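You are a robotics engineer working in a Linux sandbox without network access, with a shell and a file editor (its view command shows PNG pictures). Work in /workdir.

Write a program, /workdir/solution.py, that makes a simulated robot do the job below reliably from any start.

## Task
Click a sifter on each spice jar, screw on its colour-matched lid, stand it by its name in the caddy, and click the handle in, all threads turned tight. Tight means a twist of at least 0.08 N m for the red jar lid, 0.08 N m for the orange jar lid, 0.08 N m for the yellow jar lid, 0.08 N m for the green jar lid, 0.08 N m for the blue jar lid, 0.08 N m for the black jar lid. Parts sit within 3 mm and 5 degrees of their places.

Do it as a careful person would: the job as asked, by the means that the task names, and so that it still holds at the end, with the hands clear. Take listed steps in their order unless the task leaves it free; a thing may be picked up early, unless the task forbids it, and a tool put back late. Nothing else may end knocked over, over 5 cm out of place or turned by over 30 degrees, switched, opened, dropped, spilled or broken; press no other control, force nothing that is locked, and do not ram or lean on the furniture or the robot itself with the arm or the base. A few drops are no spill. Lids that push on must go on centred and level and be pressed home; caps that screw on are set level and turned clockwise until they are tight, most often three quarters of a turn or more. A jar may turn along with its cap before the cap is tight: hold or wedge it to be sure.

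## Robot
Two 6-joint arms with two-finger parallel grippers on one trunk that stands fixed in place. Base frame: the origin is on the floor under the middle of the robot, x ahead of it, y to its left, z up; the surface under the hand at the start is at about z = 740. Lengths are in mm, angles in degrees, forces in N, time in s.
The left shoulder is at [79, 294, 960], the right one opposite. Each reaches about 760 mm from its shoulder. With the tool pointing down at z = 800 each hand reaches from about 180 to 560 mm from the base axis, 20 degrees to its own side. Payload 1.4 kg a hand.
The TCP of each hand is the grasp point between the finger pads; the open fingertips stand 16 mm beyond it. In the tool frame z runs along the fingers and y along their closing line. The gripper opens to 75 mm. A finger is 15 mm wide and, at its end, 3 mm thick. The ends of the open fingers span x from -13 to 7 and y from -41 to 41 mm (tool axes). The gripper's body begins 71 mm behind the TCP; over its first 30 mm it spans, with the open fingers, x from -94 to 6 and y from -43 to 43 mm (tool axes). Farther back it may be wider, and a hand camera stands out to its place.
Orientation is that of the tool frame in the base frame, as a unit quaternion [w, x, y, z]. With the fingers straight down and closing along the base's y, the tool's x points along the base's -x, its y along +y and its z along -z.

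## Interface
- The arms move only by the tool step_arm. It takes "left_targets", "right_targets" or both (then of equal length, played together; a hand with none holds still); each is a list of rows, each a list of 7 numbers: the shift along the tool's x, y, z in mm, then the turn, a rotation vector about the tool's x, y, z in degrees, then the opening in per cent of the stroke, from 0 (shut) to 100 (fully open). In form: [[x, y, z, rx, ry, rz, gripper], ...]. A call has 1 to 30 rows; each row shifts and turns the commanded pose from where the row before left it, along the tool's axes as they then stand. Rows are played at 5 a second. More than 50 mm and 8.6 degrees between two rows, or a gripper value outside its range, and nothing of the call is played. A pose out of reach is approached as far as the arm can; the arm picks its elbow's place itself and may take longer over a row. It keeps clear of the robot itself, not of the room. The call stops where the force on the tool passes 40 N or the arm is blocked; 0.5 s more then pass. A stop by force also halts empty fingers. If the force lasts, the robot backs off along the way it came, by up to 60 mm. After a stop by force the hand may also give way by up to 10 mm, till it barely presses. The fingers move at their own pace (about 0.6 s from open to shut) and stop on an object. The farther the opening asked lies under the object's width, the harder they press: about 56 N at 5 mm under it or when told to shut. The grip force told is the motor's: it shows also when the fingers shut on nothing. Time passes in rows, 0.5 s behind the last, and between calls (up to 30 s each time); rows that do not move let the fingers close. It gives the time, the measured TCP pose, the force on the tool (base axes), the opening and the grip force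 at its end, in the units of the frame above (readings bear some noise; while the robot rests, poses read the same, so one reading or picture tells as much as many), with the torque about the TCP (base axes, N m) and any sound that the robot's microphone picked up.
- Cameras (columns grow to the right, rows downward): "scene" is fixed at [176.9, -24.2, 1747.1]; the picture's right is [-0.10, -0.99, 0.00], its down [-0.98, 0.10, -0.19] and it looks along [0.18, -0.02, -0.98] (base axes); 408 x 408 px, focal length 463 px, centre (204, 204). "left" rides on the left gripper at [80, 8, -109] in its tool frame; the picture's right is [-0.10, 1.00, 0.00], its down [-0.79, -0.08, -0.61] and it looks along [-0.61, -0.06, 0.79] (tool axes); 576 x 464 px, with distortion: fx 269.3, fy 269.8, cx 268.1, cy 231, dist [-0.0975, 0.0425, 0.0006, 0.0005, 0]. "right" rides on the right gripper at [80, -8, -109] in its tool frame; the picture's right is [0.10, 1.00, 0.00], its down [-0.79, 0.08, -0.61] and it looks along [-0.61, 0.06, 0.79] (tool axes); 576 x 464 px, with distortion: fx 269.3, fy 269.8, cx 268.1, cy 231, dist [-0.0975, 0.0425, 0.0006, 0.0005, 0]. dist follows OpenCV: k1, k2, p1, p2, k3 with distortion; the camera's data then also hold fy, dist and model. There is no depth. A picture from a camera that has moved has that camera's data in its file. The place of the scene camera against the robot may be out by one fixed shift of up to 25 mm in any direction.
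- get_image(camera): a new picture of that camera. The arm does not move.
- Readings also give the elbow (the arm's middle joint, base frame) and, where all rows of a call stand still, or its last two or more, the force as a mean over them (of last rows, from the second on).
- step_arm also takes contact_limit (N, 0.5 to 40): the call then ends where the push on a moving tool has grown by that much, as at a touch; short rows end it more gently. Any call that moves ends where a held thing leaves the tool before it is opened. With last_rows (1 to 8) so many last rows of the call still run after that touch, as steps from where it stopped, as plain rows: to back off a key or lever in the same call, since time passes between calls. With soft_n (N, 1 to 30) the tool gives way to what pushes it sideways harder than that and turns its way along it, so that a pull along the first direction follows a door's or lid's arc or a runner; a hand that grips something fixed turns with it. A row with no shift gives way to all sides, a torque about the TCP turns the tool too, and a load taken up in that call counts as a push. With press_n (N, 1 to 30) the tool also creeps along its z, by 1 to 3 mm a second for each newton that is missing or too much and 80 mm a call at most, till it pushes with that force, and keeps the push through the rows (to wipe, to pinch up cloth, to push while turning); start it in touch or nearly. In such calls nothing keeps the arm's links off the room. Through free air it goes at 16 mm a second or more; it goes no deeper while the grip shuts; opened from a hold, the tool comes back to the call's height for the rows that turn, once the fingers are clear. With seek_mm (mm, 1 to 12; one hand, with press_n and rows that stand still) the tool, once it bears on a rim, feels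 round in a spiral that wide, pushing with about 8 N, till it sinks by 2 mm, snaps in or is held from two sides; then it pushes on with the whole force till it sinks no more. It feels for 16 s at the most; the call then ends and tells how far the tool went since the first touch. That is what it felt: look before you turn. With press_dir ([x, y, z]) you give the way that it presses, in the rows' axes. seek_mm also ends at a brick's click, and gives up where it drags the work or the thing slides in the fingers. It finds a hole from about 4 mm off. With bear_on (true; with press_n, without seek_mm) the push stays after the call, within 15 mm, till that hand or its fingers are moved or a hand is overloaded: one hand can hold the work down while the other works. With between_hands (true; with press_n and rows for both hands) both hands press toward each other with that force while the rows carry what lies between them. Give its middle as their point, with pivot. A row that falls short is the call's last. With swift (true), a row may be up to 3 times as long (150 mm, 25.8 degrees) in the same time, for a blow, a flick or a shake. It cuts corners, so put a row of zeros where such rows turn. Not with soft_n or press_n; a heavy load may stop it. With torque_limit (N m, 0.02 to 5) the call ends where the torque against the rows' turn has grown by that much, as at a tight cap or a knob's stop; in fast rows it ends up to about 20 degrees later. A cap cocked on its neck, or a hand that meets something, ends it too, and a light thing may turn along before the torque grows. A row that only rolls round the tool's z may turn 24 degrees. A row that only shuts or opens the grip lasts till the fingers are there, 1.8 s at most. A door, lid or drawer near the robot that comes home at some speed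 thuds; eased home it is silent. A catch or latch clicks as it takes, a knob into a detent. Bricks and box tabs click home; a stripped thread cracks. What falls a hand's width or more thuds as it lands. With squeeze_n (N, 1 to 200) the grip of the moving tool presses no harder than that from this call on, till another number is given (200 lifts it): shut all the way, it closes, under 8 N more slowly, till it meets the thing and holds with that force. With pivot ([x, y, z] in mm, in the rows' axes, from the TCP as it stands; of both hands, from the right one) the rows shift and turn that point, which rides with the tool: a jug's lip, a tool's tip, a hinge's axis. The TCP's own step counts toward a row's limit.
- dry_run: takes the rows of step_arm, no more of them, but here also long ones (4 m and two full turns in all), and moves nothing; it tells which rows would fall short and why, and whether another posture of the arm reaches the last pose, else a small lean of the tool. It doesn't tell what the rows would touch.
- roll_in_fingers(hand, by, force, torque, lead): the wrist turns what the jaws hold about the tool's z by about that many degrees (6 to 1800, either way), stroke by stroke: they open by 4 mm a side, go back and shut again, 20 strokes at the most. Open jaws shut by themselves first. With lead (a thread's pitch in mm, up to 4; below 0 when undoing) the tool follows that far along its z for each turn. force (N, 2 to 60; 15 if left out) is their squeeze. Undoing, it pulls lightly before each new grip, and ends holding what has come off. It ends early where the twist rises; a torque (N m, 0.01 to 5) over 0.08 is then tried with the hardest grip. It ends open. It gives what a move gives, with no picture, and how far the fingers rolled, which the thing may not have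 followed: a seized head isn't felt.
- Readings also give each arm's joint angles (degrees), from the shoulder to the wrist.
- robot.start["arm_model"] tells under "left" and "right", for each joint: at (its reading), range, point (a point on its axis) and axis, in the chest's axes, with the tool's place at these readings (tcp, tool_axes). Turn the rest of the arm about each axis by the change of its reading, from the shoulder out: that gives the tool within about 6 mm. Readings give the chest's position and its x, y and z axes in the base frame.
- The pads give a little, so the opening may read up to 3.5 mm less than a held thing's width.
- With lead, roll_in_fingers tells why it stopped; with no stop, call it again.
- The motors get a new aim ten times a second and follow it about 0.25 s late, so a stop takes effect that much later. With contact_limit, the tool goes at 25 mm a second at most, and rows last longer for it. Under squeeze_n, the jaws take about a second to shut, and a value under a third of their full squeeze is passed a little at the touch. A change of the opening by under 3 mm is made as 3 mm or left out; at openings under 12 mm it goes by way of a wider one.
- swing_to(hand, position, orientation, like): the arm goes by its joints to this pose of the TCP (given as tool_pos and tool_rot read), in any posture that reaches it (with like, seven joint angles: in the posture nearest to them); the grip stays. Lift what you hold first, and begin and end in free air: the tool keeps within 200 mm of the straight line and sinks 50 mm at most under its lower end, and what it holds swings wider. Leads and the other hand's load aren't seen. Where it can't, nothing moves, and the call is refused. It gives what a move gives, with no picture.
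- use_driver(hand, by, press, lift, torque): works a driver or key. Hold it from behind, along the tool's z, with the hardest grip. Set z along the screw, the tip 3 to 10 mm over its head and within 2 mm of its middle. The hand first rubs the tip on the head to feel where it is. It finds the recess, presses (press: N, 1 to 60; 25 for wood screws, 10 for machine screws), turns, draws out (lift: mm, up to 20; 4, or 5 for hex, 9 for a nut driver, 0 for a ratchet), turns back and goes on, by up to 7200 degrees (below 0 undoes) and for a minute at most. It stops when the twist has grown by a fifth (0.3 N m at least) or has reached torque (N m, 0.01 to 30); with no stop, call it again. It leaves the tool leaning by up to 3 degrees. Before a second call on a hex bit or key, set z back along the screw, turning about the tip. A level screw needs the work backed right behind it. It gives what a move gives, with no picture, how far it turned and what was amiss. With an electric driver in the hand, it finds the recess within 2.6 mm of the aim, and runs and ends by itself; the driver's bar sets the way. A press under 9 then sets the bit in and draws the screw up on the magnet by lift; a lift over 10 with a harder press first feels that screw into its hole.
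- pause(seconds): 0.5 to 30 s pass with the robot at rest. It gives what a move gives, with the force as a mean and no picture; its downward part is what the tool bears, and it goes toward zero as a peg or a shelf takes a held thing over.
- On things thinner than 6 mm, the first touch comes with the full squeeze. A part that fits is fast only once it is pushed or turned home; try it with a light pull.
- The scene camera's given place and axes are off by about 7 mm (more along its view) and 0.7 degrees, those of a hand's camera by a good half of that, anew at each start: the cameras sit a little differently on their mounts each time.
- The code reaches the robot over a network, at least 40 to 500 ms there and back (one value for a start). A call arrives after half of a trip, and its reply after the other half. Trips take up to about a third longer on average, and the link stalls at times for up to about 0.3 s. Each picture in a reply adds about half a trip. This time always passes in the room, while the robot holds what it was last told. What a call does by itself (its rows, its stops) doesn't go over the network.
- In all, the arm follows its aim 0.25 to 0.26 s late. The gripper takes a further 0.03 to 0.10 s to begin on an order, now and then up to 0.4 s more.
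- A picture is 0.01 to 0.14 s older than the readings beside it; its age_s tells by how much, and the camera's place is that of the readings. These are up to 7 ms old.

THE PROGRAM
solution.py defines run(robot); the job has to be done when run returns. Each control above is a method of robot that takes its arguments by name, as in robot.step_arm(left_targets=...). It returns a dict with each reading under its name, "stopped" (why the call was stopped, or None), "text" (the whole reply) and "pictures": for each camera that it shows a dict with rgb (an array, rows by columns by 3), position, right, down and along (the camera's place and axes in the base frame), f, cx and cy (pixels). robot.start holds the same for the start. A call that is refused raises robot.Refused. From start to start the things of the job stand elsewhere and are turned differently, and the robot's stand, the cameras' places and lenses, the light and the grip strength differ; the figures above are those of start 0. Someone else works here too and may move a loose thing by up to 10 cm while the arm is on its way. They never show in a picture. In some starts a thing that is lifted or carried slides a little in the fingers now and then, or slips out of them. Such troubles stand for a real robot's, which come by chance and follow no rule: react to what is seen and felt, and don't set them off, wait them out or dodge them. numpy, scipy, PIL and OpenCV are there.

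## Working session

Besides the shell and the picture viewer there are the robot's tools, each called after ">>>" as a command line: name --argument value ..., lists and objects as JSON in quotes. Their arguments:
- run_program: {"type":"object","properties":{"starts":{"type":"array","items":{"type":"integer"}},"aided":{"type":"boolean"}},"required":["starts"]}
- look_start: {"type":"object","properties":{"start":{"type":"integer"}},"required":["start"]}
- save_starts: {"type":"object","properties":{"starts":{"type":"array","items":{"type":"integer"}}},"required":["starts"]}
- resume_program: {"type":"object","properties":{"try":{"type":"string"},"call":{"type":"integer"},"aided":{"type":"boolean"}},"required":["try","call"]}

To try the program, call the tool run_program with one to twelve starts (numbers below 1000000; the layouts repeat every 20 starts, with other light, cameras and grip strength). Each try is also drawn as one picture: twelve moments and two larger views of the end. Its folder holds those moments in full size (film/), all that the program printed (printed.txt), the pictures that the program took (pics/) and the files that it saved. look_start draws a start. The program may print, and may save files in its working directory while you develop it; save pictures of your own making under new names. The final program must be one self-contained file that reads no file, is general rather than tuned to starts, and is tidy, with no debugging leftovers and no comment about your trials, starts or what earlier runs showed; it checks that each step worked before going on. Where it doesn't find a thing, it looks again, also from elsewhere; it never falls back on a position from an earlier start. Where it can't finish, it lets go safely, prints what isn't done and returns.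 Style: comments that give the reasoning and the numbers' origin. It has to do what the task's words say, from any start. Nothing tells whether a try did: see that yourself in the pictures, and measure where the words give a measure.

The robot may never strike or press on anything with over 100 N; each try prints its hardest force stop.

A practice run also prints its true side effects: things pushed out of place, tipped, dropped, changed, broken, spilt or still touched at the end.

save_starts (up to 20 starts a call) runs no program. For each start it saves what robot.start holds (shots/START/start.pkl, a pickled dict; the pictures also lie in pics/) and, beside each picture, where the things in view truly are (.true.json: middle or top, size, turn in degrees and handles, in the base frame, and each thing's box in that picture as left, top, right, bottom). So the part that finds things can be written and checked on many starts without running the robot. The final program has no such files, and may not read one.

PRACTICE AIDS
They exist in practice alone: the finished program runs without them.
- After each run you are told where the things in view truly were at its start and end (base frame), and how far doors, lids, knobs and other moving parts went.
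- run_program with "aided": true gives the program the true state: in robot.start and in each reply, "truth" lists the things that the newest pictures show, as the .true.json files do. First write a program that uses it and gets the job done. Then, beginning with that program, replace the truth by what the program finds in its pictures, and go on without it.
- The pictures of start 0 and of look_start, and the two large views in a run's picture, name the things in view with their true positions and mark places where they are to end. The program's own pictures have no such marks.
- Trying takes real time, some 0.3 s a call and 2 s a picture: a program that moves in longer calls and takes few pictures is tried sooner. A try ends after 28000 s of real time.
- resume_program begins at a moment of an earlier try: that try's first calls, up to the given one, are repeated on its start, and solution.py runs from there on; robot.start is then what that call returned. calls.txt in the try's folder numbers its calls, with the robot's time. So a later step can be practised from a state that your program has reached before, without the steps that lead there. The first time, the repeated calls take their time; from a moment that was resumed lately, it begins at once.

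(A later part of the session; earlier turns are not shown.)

```bash
cd /workdir; ls; wc -l src/*.py
```

```text
__pycache__
aim.py
an1.py
an10.py
an11.py
an12.py
an2.py
an3.py
an4.py
an5.py
an6.py
an7.py
an8.py
an9.py
cl.py
col.py
dev.py
devlib.py
e1.py
e2.py
e3.py
e4.py
e5.py
e6.py
e7.py
ed.py
exp.py
fd.py
fh.py
fh2.py
fh3.py
fing.pkl
fing.py
fing2.py
ins.py
jl.py
kin0.py
lay.py
layouts.pkl
layouts0.pkl
lg.sh
lidcol.pkl
oor.py
p1.py
p2.py
p3.py
parts.py
pics
pl.py
res.py
res2.py
res3.py
rm.py
rp.py
runs
rv.py
sb.sh
sh.py
shots
sim.py
simall.sh
solution.py
src
src_bak_027
src_bak_0600
src_bak_0820
src_bak_1100
src_bak_1140
start0
stuck.py
t1.py
t10.py
t11.py
t12.py
t13.py
t14.py
t15.py
t16.py
t17.py
t18.py
t19.py
t2.py
t20.py
t21.py
t22.py
t23.py
t24.py
t25.py
t26.py
t27.py
t28.py
t29.py
t3.py
t30.py
t31.py
t32.py
t33.py
t34.py
t35.py
t36.py
t37.py
t38.py
t39.py
t4.py
t5.py
t6.py
t7.py
t8.py
t9.py
tab.py
tl.py
tri.py
trial.py
v
vis0.py
x1.py
   208 src/a_geom.py
   170 src/b_belief.py
   299 src/c_arm.py
   385 src/d_measure.py
   145 src/e_find.py
   311 src/f_room.py
   308 src/g_plan.py
   605 src/h_job.py
  2431 total
```

```bash
cd /workdir; cat src/a_geom.py src/b_belief.py
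```

```text
import collections
import contextlib
import itertools

import cv2
import numpy as np
from scipy import ndimage

SIDE = {"left": 1, "right": -1}
TABLE = 740.0
PLATE_EDGE, PLATE_TOP = 164.0, 860.0    # the robot's own base plate
UP = np.array([0.0, 0.0, 1.0])
DOWN = np.diag([-1.0, 1.0, -1.0])       # the tool's axes with the fingers straight down


# --------------------------------------------------------------------------
# Poses: 4 x 4 matrices, mm and degrees
# --------------------------------------------------------------------------

def rot(vector):
    return cv2.Rodrigues(np.radians(np.asarray(vector, float)))[0]


def rotvec(matrix):
    """Rotation vector of a matrix, exact for tiny turns too."""
    skew = np.array([matrix[2, 1] - matrix[1, 2], matrix[0, 2] - matrix[2, 0],
                     matrix[1, 0] - matrix[0, 1]]) / 2
    sine, cosine = np.linalg.norm(skew), (np.trace(matrix) - 1) / 2
    if cosine < -0.9:
        return np.degrees(cv2.Rodrigues(np.ascontiguousarray(matrix))[0].ravel())
    return np.degrees(skew * (np.arctan2(sine, cosine) / sine if sine > 1e-12 else 1))


def frame(position=(0, 0, 0), turn=(0, 0, 0)):
    pose = np.eye(4)
    pose[:3, :3] = turn if np.ndim(turn) == 2 else rot(turn)
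    pose[:3, 3] = position
    return pose


def inverse(pose):
    return frame(-pose[:3, :3].T @ pose[:3, 3], pose[:3, :3].T)


def carry(pose, points):
    return np.asarray(points, float) @ pose[:3, :3].T + pose[:3, 3]


def shifted(pose, shift):
    return frame(shift) @ pose


def raised(pose, height):
    return shifted(pose, UP * height)


def twist(start, end):
    """Shift and turn from one pose to another, in base axes."""
    return np.r_[end[:3, 3] - start[:3, 3], rotvec(end[:3, :3] @ start[:3, :3].T)]


def nudged(pose, step):
    return frame(pose[:3, 3] + step[:3], rot(step[3:]) @ pose[:3, :3])


def line(start, end, mm=25.0, degrees=7.0):
    """Evenly spaced poses after start, up to and including end."""
    step = twist(start, end)
    count = int(max(1, np.ceil(np.linalg.norm(step[:3]) / mm),
                    np.ceil(np.linalg.norm(step[3:]) / degrees)))
    return [nudged(start, step * (i + 1) / count) for i in range(count)]


def pointing(position, heading=0.0, pitch=0.0, lean=0.0):
    """Tool pose: fingers down, leaned to the left, pitched forward, turned to heading."""
    return frame(position, rot([0, 0, heading]) @ rot([0, -pitch, 0]) @ rot([lean, 0, 0]) @ DOWN)


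def attitude(pose):
    """Heading, pitch and lean of a tool pose."""
    turn = pose[:3, :3] @ DOWN
    return np.degrees([np.arctan2(turn[1, 0], turn[0, 0]), np.arcsin(np.clip(turn[2, 0], -1, 1)),
                       np.arctan2(turn[2, 1], turn[2, 2])])


def level(heading, length=1.0):
    return length * np.array([np.cos(np.radians(heading)), np.sin(np.radians(heading)), 0])


def bearing(vector):
    return np.degrees(np.arctan2(vector[1], vector[0]))


def wrapped(angle, period=360.0):
    return (angle + period / 2) % period - period / 2


def lean_of(pose):
    return np.degrees(np.arccos(np.clip(pose[2, 2], -1, 1)))


def apart(a, b):
    """Distance in the table's plane between two poses or points."""
    a, b = (np.asarray(v)[:2, 3] if np.ndim(v) == 2 else np.asarray(v)[:2] for v in (a, b))
    return float(np.linalg.norm(a - b))


def distances(places, point):
    return np.linalg.norm(places[..., :2] - point[:2], axis=-1)


# --------------------------------------------------------------------------
# The arm's nominal geometry: robot.start["arm_model"] turned to zero angles
# --------------------------------------------------------------------------

JOINT_RANGE = np.array([[-148, 173], [-88, 118], [2, 175], [-88, 88], [2, 178], [-118, 118]], float)
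UPPER_ARM, FOREARM, WRIST = 264.0, np.hypot(60, 245), 74.0
ELBOW_BEND = np.arctan2(60, 245)            # the forearm is cranked by 60 mm
TCP_FROM_WRIST = np.array([44.0, 0.0, 166.3])
# Link, centre of mass (x, inward, z at zero angles) and kg: rough figures, which only
# shape how the sag varies with posture; its size is estimated from the pictures.
MASSES = ((1, (80, 0, 1092), 1.47), (2, (40, 0, 1370), 0.98), (3, (20, 0, 1520), 0.47),
          (4, (20, 0, 1543), 0.4), (5, (20, 70, 1543), 0.7))


class Chain:
    def __init__(self, hand):
        side = self.side = SIDE[hand]
        self.foot = np.array([60.0, 300.0 * side, 960.0])
        self.points = np.array([[x, 300 * side, z] for x, z in (
            (60, 919), (80, 960), (80, 1224), (20, 1469), (20, 1543), (20, 1543))], float)
        self.axes = np.array([[0, 0, -side], [0, 1, 0], [0, 1, 0], [0, 1, 0],
                              [-side, 0, 0], [0, 1, 0]], float)
        self.home = frame([64, 133.7 * side, 1543],
                          np.array([[1, 0, 0], [0, 0, -side], [0, side, 0]], float))

    def links(self, q):
        pose, poses = np.eye(4), []
        for point, axis, angle in zip(self.points, self.axes, q):
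            turn = rot(axis * angle)
            pose = pose @ frame(point - turn @ point, turn)
            poses.append(pose)
        return poses

    def tool(self, q):
        return self.links(q)[-1] @ self.home

    def joint_lines(self, q):
        """A point on each joint's axis and its direction, and the links' poses."""
        links = self.links(q)
        points = np.array([carry(pose, p) for pose, p in zip(links, self.points)])
        axes = np.array([pose[:3, :3] @ a for pose, a in zip(links, self.axes)])
        return points, axes, links

    def torques(self, q, force, point):
        """Joint torques (N m) that a force at a point gives."""
        points, axes, _ = self.joint_lines(q)
        return (axes * np.cross((point - points) / 1000, force)).sum(1)

    def gravity(self, q):
        points, axes, links = self.joint_lines(q)
        total = np.zeros(6)
        for link, (x, inward, z), mass in MASSES:
            arm = (carry(links[link], [x, (300 - inward) * self.side, z]) - points) / 1000
            total[:link + 1] += (9.81 * mass * (axes[:, 1] * arm[:, 0] - axes[:, 0] * arm[:, 1]))[:link + 1]
        return total

    def polar(self, pose):
        """Distance and bearing from the arm's foot, height, heading against that bearing, pitch
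        and lean. Blending these moves the hand as the arm likes it and keeps a load upright."""
        swing = bearing(pose[:3, 3] - self.foot)
        heading, pitch, lean = attitude(pose)
        return np.array([apart(pose, self.foot), swing, pose[2, 3], wrapped(heading - swing), pitch, lean])

    def unpolar(self, values):
        out, swing, height, heading, pitch, lean = values
        return pointing([*(self.foot + level(swing, out))[:2], height], swing + heading, pitch, lean)

    def solve(self, pose):
        """Joint angles (elbow up) for a tool pose, or None where it is too far."""
        turn = pose[:3, :3]
        wrist = pose[:3, 3] - turn @ TCP_FROM_WRIST - self.foot
        swing = np.arctan2(wrist[1], wrist[0])
        ahead = np.array([np.cos(swing), np.sin(swing), 0])
        aside = np.array([-ahead[1], ahead[0], 0])
        fingers = turn[:, 2]
        pitch = np.arctan2(fingers @ ahead, fingers[2]) % (2 * np.pi)
        out = wrist @ ahead - 20 - WRIST * np.sin(pitch)
        high = wrist[2] - WRIST * np.cos(pitch)
        cosine = (out ** 2 + high ** 2 - UPPER_ARM ** 2 - FOREARM ** 2) / (2 * UPPER_ARM * FOREARM)
        if abs(cosine) > 1:
            return None
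        bend = np.arccos(cosine)
        shoulder = np.arctan2(out, high) - np.arctan2(FOREARM * np.sin(bend), UPPER_ARM + FOREARM * cosine)
        elbow = bend + ELBOW_BEND
        pitch_axis = np.cos(pitch) * ahead - np.sin(pitch) * UP
        roll = np.arctan2(pitch_axis @ turn[:, 1], pitch_axis @ turn[:, 0])
        return np.degrees([-self.side * swing, shoulder, elbow, pitch - shoulder - elbow,
                           np.pi / 2 + self.side * np.arcsin(np.clip(fingers @ aside, -1, 1)),
                           self.side * roll])


def slack(q, limits):
    """Degrees to the nearest joint limit. An elbow 13 degrees from straight counts as one, at half
    weight: straighter, it gains under 4 mm of reach, and the controller's force reckoning runs wild."""
    if q is None:
        return -90.0
    return min((q - limits[:, 0]).min(), (limits[:, 1] - q).min(), (q[2] - np.degrees(ELBOW_BEND) - 13) / 2)


# --------------------------------------------------------------------------
# Belief: one Kalman filter over the arms' errors, the cameras' and all places
# --------------------------------------------------------------------------

class Belief:
    def __init__(self):
        self.mean = np.zeros(0)
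        self.cov = np.zeros((0, 0))

    def add(self, spread, mean=0.0):
        spread = np.asarray(spread, float)
        index = np.arange(len(self.mean), len(self.mean) + len(spread))
        self.mean = np.r_[self.mean, np.zeros(len(spread))]
        self.cov = np.pad(self.cov, (0, len(spread)))
        self.reset(index, spread, mean)
        return index

    def reset(self, index, spread, mean=0.0):
        self.mean[index] = mean
        self.cov[index] = 0
        self.cov[:, index] = 0
        self.cov[index, index] = np.square(spread)

    def tie(self, index, slopes):
        """Let freshly reset values also share the errors of those that they were derived from."""
        shared = slopes @ self.cov
        self.cov[index] += shared
        self.cov[:, index] += shared.T
        self.cov[np.ix_(index, index)] += shared @ slopes.T

    def loosen(self, index, spread):
        """spread: a deviation for each value, or rows of changes that they may make together."""
        ways = np.diag(spread) if np.ndim(spread) == 1 else spread
        self.cov[np.ix_(index, index)] += ways.T @ ways

    def fade(self, index, keep, spread):
        """Let values that wander about zero lose all but the share keep of what was known."""
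        self.mean[index] *= keep
        self.cov[index] *= keep[:, None]
        self.cov[:, index] *= keep
        self.loosen(index, np.sqrt(1 - keep ** 2) * spread)

    def slopes(self, pose_of, index):
        """How a pose (a function of the values) shifts and turns with each value."""
        pose, result = pose_of(self.mean), np.zeros((6, len(self.mean)))
        for i in index:
            values = self.mean.copy()
            values[i] += 1e-3
            result[:, i] = twist(pose, pose_of(values)) / 1e-3
        return result


class Thing:
    """A rigid thing: a rough pose, in the base frame or in its holder's, and a correction to it.
    Its origin is the middle of its underside."""

    ON_TABLE = np.array([1, 1, 0.01, 0.01, 0.01, 1])

    def __init__(self, belief, kind, colour=None):
        self.belief, self.kind, self.colour = belief, kind, colour
        self.index = belief.add(np.zeros(6))
        self.rough = None       # None while its place is unknown
        self.holder = None      # an arm, or the thing that it sits in
        self.fallen = False     # a jar that lies on its side
        self.top = None         # of a jar: None, "sifter" or "lid"
        self.turned = 0.0       # of a jar: how many degrees its lid has been turned
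        self.fast = False       # a jar's lid is tight, the handle has clicked in
        self.votes = collections.Counter()      # the colours that close pictures have shown it to have

    def __str__(self):
        return " ".join(filter(None, (self.colour, self.kind)))

    def stand(self, x, y, yaw=0.0, spread=2.0):
        self.put(frame([x, y, TABLE], [0, 0, yaw]), self.ON_TABLE * spread)

    def put(self, pose, spread, holder=None, fallen=False):
        self.rough, self.holder, self.fallen = pose, holder, fallen
        self.belief.reset(self.index, spread)

    def local(self, values=None):
        values = self.belief.mean if values is None else values
        return nudged(self.rough, values[self.index])

    def pose(self, values=None):
        local = self.local(values)
        return local if self.holder is None else self.holder.pose(values) @ local

    def may_turn(self, axis, pivot, degrees):
        """Allow for a turn about an axis through pivot, both in the holder's frame."""
        turn = degrees * np.asarray(axis)
        self.belief.loosen(self.index, np.r_[np.cross(np.radians(turn), self.local()[:3, 3] - pivot), turn][None])

    @property
    def at(self):
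        return self.pose()[:3, 3]

    @property
    def depends_on(self):
        return self.index if self.holder is None else np.r_[self.index, self.holder.index]


# --------------------------------------------------------------------------
# Cameras
# --------------------------------------------------------------------------

def given_pose(picture):
    u, _, v = np.linalg.svd(np.array([picture["right"], picture["down"], picture["along"]], float).T)
    return frame(picture["position"], u @ v)


def behind_plate(eye, points):
    """Which points the plate hides from a camera over it; the robot may stand 10 mm further out."""
    ahead = PLATE_EDGE + 10 - eye[0]
    share = ahead / np.maximum(points[..., 0] - eye[0], 1e-6)
    return (ahead > 0) & (eye[2] + share * (points[..., 2] - eye[2]) < PLATE_TOP)


class View:
    """A picture with its lens and the best known pose of its camera."""

    def __init__(self, picture, pose):
        self.rgb = np.ascontiguousarray(picture["rgb"])
        self.smooth = cv2.GaussianBlur(self.rgb.astype(np.float32), (0, 0), 0.6)
        self.focal = np.array([picture["f"], picture.get("fy", picture["f"])], float)
        self.centre = np.array([picture["cx"], picture["cy"]], float)
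        self.dist = np.array(picture.get("dist", np.zeros(5)), float)
        self.pose = pose
        self.hidden = np.zeros(self.rgb.shape[:2], np.uint8)

    @property
    def eye(self):
        return self.pose[:3, 3]

    def project(self, points):
        local = (np.asarray(points, float) - self.eye) @ self.pose[:3, :3]
        depth = np.maximum(local[..., 2], 1.0)
        x, y = np.clip(local[..., 0] / depth, -3, 3), np.clip(local[..., 1] / depth, -3, 3)
        k1, k2, p1, p2, k3 = self.dist
        r = x * x + y * y
        gain = 1 + r * (k1 + r * (k2 + r * k3))
        return np.stack([x * gain + 2 * p1 * x * y + p2 * (r + 2 * x * x),
                         y * gain + p1 * (r + 2 * y * y) + 2 * p2 * x * y], -1) * self.focal + self.centre

    def sample(self, pixels, image=None):
        image = self.smooth if image is None else image
        pixels = np.asarray(pixels, np.float32)
        grid = pixels.reshape(-1, pixels.shape[-2], 2)
        values = cv2.remap(image, grid[..., 0], grid[..., 1], cv2.INTER_LINEAR,
                           borderMode=cv2.BORDER_REPLICATE)
        return values.reshape(pixels.shape[:-1] + image.shape[2:])

    def shows(self, pixels, border=3):
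        height, width = self.hidden.shape
        inside = ((pixels > border) & (pixels < [width - 1 - border, height - 1 - border])).all(-1)
        return inside & (self.sample(pixels, self.hidden) == 0)

    def faces(self, points):
        return ((points - self.eye) @ self.pose[:3, 2] > 35) & ~behind_plate(self.eye, points)

    def hide(self, corners, grow):
        """Mask the convex body with these corners."""
        mix = np.linspace(0, 1, 5)[:, None, None, None]
        points = (mix * corners[:, None] + (1 - mix) * corners[None]).reshape(-1, 3)
        points = points[(points - self.eye) @ self.pose[:3, 2] > 10]
        if len(points):
            hull = cv2.convexHull(np.clip(self.project(points), -3000, 3000).astype(np.int32))
            cv2.fillConvexPoly(self.hidden, hull, 255)
            cv2.polylines(self.hidden, [hull], True, 255, 2 * grow + 1)
```

```bash
cd /workdir; cat src/c_arm.py
```

```text
# --------------------------------------------------------------------------
# An arm: where its hand truly is, and how to get it somewhere
# --------------------------------------------------------------------------

class Setback(Exception):
    """A step did not work; the caller looks again and tries anew."""


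STROKE = 75.0
BITE = np.array([-1.0, 0.0, 8.0])       # the point of the pads that a thing's axis runs through
PLAY = np.array([0.07, 0.04, 0.04, 0.06, 0.08, 0.08])       # degrees left unexplained, per joint
# The joints give like springs (degrees per N m): 80 N m/rad in the arm, 10 in the wrist.
GIVE = np.degrees(1 / np.array([80.0, 80.0, 80.0, 10.0, 10.0, 10.0]))
FRICTION = np.array([0.27, 0.22, 0.18, 0.35, 0.37, 0.40])   # degrees a joint rests short of its aim,
LOAD_FRICTION = np.array([0, 0.06, 0.06, 0, 0, 0])          # and more for each N m of weight on it,
STICKING = np.array([0.08, 0.1, 0.08, 0.12, 0.2, 0.2])      # and how much that scatters
DROOP = np.array([0, -0.1, -0.08, 0, 0, 0])                 # degrees to aim high, whichever way it goes


def eased(rows):
    """Shares of a way for each row, slow at both ends."""
    count = int(np.ceil(1.3 * rows)) + 1
    return (1 - np.cos(np.pi * np.arange(1, count + 1) / count)) / 2


class Arm:
    """The readings come from the motors. The true pose follows from them through a shifted,
    tilted foot, a zero error in each joint, sag under gravity and the gears' backlash."""

    def __init__(self, robot, hand, belief):
        self.robot, self.hand, self.belief = robot, hand, belief
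        self.chain = Chain(hand)
        self.foot = belief.add([8, 6, 4, 0.6, 0.8, 0.01], [0, 0, 0, 0, -0.8, 0])
        self.zero = belief.add([0.5, 0.5, 0.5, 2.2, 2.2, 2.2])
        self.sag = belief.add([0, 0.02, 0.02, 0.08, 0.15, 0.15], [0, 0.04, 0.025, 0.26, 0.2, 0.2])
        self.backlash = belief.add([0.06] * 6, 0.13)
        self.play = belief.add(PLAY)
        self.index = np.r_[self.foot, self.zero, self.sag, self.backlash, self.play]
        self.mount = belief.add([3.5] * 3 + [0.25] * 3)
        side = SIDE[hand]
        right, along = np.array([-0.0975 * side, 0.9952, 0]), np.array([-0.609, -0.0597 * side, 0.7909])
        self.camera_mount = given_pose({"position": [80, 8 * side, -109.4], "right": right,
                                        "down": np.cross(along, right), "along": along})
        self.reading_bias = np.zeros(3)
        self.lift = 0.0                 # N upward, on a load; below zero while it presses down
        self.lift_point = np.zeros(3)   # where, in the tool frame
        self.trailing = np.zeros(6)     # -1 to 1: where each link lies in its backlash
        self.q = self.chain.solve(self.read_pose(robot.start))
        self.note(robot.start)
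        self.note_picture(robot.start["pictures"][hand])
        self.aim, self.aim_is_sure = self.chain.tool(self.q), True
        self.friction, self.droop, self.limits = FRICTION, DROOP, JOINT_RANGE.copy()
        self.opening = 100.0
        self.held, self.held_width = None, 0.0
        self.fumbles = 0                # how often it has tried to get rid of its load after a setback
        self.parked = False
        self.other = None               # the other arm
        self.heard = ""
        self.fingers = Thing(belief, "fingers")
        self.fingers.put(np.eye(4), np.zeros(6), self)
        self.finger_sightings = 0

    # ---- where it is

    def read_pose(self, reply):
        w, x, y, z = reply[self.hand + "_tool_rot"]
        sine = np.linalg.norm([x, y, z])
        turn = np.degrees(2 * np.arctan2(sine, w)) * np.array([x, y, z]) / max(sine, 1e-9)
        return frame(np.array(reply[self.hand + "_tool_pos"]) - self.reading_bias, turn)

    def set_angles(self, q):
        if q is not None:
            moved = np.abs(q - self.q)
            self.trailing = np.clip(self.trailing - (q - self.q) * (moved > 0.1) / 0.15, -1, 1)
            self.belief.fade(self.play, np.exp(-moved / 2 - moved.max() / 40), PLAY)
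            self.q = q
        self.load = self.chain.gravity(self.q) - self.effort(self.q)

    def effort(self, q):
        """The joint torques that the lift takes."""
        if not self.lift:
            return np.zeros(6)
        return self.chain.torques(q, self.lift * UP, carry(self.chain.tool(q), self.lift_point))

    def note(self, reply):
        self.reply = reply
        self.width = reply[self.hand + "_grip_width"]
        self.force = np.array(reply.get(self.hand + "_mean force", reply[self.hand + "_ft_force"]))
        self.twist = reply[self.hand + "_torque"][2]
        self.set_angles(self.chain.solve(self.read_pose(reply)))

    def note_picture(self, picture):
        """A picture's camera data give the read pose with more digits than the readings do."""
        pose = given_pose(picture) @ inverse(self.camera_mount)
        error = np.clip(self.read_pose(self.reply)[:3, 3] - pose[:3, 3], -1, 1)
        self.reading_bias = self.reading_bias + error * (0.3 if self.reading_bias.any() else 1)
        self.set_angles(self.chain.solve(pose))

    def joint_error(self, values, load, trailing):
        weighed = np.tanh(load / 0.1)       # 0.1 N m of weight takes up the backlash
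        side = weighed + (1 - np.abs(weighed)) * trailing
        return values[self.zero] + values[self.sag] * load + values[self.backlash] * side + values[self.play]

    def footing(self, values):
        step = values[self.foot]
        return frame(self.chain.foot + step[:3], step[3:]) @ frame(-self.chain.foot)

    def pose(self, values=None):
        values = self.belief.mean if values is None else values
        q = self.q + self.joint_error(values, self.load, self.trailing)
        return self.footing(values) @ self.chain.tool(q)

    def camera_in_hand(self, values=None):
        values = self.belief.mean if values is None else values
        return nudged(self.camera_mount, values[self.mount])

    def camera(self, values=None):
        return self.pose(values) @ self.camera_in_hand(values)

    def angles_for(self, pose, trailing=0.0):
        """The readings at which the hand truly has this pose, or None."""
        values = self.belief.mean
        q = self.chain.solve(inverse(self.footing(values)) @ pose)
        if q is None:
            return None
        return q - self.joint_error(values, self.chain.gravity(q) - self.effort(q), trailing)

    def slack_at(self, pose):
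        values = self.belief.mean
        q = self.chain.solve(inverse(self.footing(values)) @ pose)
        return slack(None if q is None else q - values[self.zero], self.limits)

    def reachable(self, pose):
        """High up, the wrist can't point straight down far out: the pose tipped outward as needed."""
        across = level(bearing(pose[:3, 3] - self.chain.foot) - 90)
        for tip in np.arange(0, 25, 1.5):
            tipped = nudged(pose, np.r_[0, 0, 0, across * tip])
            if self.slack_at(tipped) >= 2.5:
                return tipped
        return None

    # ---- moving

    def send(self, aims, rest=0, **options):
        """Play aims (joint readings) as rows. Rows are steps, so the aim is kept track of here,
        rounded as the controller rounds them; else the two would drift apart by millimetres."""
        rows, pose = [], self.aim
        for aim in aims:
            for point in line(pose, self.chain.tool(aim), 49, 8.5):
                step = inverse(pose) @ point
                shift, turn = step[:3, 3].round(1), rotvec(step[:3, :3]).round(2)
                rows.append([*shift.tolist(), *turn.tolist(), self.opening])
                pose = pose @ frame(shift, turn)
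        rows += [[0.0] * 6 + [self.opening]] * rest
        for first in range(0, len(rows), 30):
            reply = self.robot.step_arm(**{self.hand + "_targets": rows[first:first + 30]}, **options)
            self.note(reply)
            self.heard += str(reply.get("heard", ""))
            self.aim_is_sure &= "out of reach" not in reply["text"]
            if reply["stopped"]:
                self.fix_aim()
                self.other.aim_is_sure = False      # a stop takes back the aims of both arms
                raise Setback(f"the {self.hand} arm {reply['stopped'].split(';')[0]}")
        self.aim = pose

    def fix_aim(self):
        """After a stop or a pose out of reach, the aim is known only roughly; a swing to where
        the hand is sets it anew."""
        position, orientation, like = (self.reply[self.hand + name] for name in
                                       ("_tool_pos", "_tool_rot", "_joint angles"))
        self.aim, self.aim_is_sure = self.read_pose(self.reply), False
        with contextlib.suppress(self.robot.Refused):
            self.note(self.robot.swing_to(hand=self.hand, position=position, orientation=orientation, like=like))
            self.aim_is_sure = True

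    def angles_along(self, poses):
        path, last, trailing = [], self.q, self.trailing
        for pose in poses:
            q = self.angles_for(pose, trailing)
            if slack(q, self.limits) < 0.5:
                raise Setback(f"out of the {self.hand} arm's reach")
            trailing = np.clip(trailing - (q - last) / 0.3, -1, 1)
            last = self.angles_for(pose, trailing)
            path.append(last)
        return path

    def aim_for(self, q, way):
        """Beyond the joint angles by what each joint gives under the lift, and ahead by its friction."""
        friction = self.friction + LOAD_FRICTION * np.abs(self.chain.gravity(q))
        return q + GIVE * self.effort(q) + self.droop + way * friction

    def follow(self, path, rest=0):
        """Run through joint angles; returns which way each joint went last, and how far it is past its goal."""
        start, anchor, way, aims = self.q, self.q, np.zeros(6), []
        for q in path:
            moving = np.abs(q - anchor) > 0.08
            way = np.where(moving, np.sign(q - anchor), way)
            anchor = np.where(moving, q, anchor)
            aims.append(self.aim_for(anchor, way))
        self.send(aims, rest)
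        return way * (np.abs(self.q - start) > 0.5), self.q - anchor

    def glide(self, poses, rest=0):
        """Follow poses in free air, and learn a little from where the joints come to rest."""
        if not self.aim_is_sure:
            self.fix_aim()
        way, past = self.follow(self.angles_along(poses), rest)
        if poses and np.linalg.norm(self.miss(poses[-1], np.zeros(3))) > 20:
            # A joint that stays degrees short near the end of its range has met a stop there.
            stopped = (past[:, None] * [1, -1] > 3) & (np.abs(self.limits - self.q[:, None]) < 18)
            self.limits = np.where(stopped, self.q[:, None] + [-2, 2], self.limits)
            raise Setback(f"the {self.hand} arm didn't get to where it was sent")
        past = np.clip(past, -0.5, 0.5) * (way != 0)
        self.friction = self.friction - 0.06 * way * past
        self.droop = self.droop - 0.06 * past

    def slide(self, goal, mm=20.0):
        """A straight move that starts and ends gently, at about mm a row."""
        start = self.pose()
        step = twist(start, goal)
        rows = max(np.linalg.norm(step[:3]) / mm, np.linalg.norm(step[3:]) / 5)
        self.glide([nudged(start, step * share) for share in eased(rows)])

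    def steer(self, goal, point, mm=2.0, rest=0):
        """A short, exact move of a point of the hand. A joint that moves at all sticks and slips
        by a tenth of a degree or two, so only those move that gain more than this puts at risk."""
        wanted = self.angles_along([goal])[0] - self.q
        points, axes, _ = self.chain.joint_lines(self.q)
        lever = np.radians(np.cross(axes, carry(self.chain.tool(self.q), point) - points))
        effect = np.hstack([lever * [1, 1, 0.5], axes * 0.7]).T     # a degree weighs 0.7 mm
        risk = (effect ** 2).sum(0) * STICKING ** 2
        options = []
        for moving in itertools.product((0, 1), repeat=6):
            step = np.linalg.lstsq(effect * moving, effect @ wanted, rcond=None)[0]
            options.append((np.sum((effect @ (wanted - step)) ** 2) + risk @ moving, step))
        step = min(options, key=lambda option: option[0])[1]
        count = int(np.linalg.norm(step @ lever) / mm) + 2
        self.follow([self.q + step * (i + 1) / count for i in range(count)], rest)

    def miss(self, goal, point):
        return carry(self.pose(), point) - carry(goal, point)

    def settle(self, goal, point, within, tries):
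        """Correct the hand until this point of it is sideways within so many mm of its goal;
        returns what is left."""
        for tried in itertools.count():
            miss = self.miss(goal, point)
            if tried == tries or np.hypot(*miss[:2]) < within and abs(miss[2]) < 2 * within:
                return np.hypot(*miss[:2])
            self.steer(goal, point, rest=1)

    def bear(self, poses, forces, point, rest=0):
        """Hold these poses while pushing down with these forces at a point of the hand."""
        aims, last, self.lift_point = [], self.q, point
        for pose, force in zip(poses, forces):
            self.lift = -force
            q = self.angles_for(pose)
            if slack(q, self.limits) < 0.5:
                raise Setback(f"out of the {self.hand} arm's reach")
            aims.append(self.aim_for(q, np.clip((q - last) / 0.5, -1, 1)))
            last = q
        self.send(aims, rest)

    def ease_off(self, pose):
        """Take a push back; else the hand would dive when the fingers open."""
        if self.lift < 0:
            self.bear([pose] * 4, -self.lift * np.array([0.65, 0.35, 0.1, 0]), self.lift_point)

    def pushing_aim(self, pose, force):
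        """Where the aim lies while the hand pushes down with this force."""
        q = self.chain.solve(pose)
        return self.chain.tool(q + GIVE * self.chain.torques(q, -force * UP, pose[:3, 3]))

    def has_clicked(self):
        return "snap" in self.heard or "click" in self.heard

    def take(self, thing, weight):
        self.held, self.held_width, self.lift = thing, self.width, weight
        self.lift_point = thing.local()[:3, 3] if thing else np.zeros(3)

    def still_holds(self):
        return self.width > self.held_width - 5

    def allow_slide(self, mm):
        """Between flat pads a load can slide and turn in their plane only; the handle's round bar can also roll."""
        held, is_handle = self.held, self.held.kind == "handle"
        self.belief.loosen(held.index, mm * np.array([0.7, 0.05, 0.7, 0.05, 0.05, 0.05]))
        held.may_turn([0, 1, 0], BITE, mm * (0.3 if is_handle else 1.0))
        held.may_turn(held.local()[:3, 0], BITE, mm * is_handle)

    def open_to(self, width):
        """Takes effect with the next rows."""
        self.opening = float(np.clip(100 * width / STROKE, 0, 100))

    def grip(self, width, **options):
        self.open_to(width)
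        self.send([], rest=1, **options)
```

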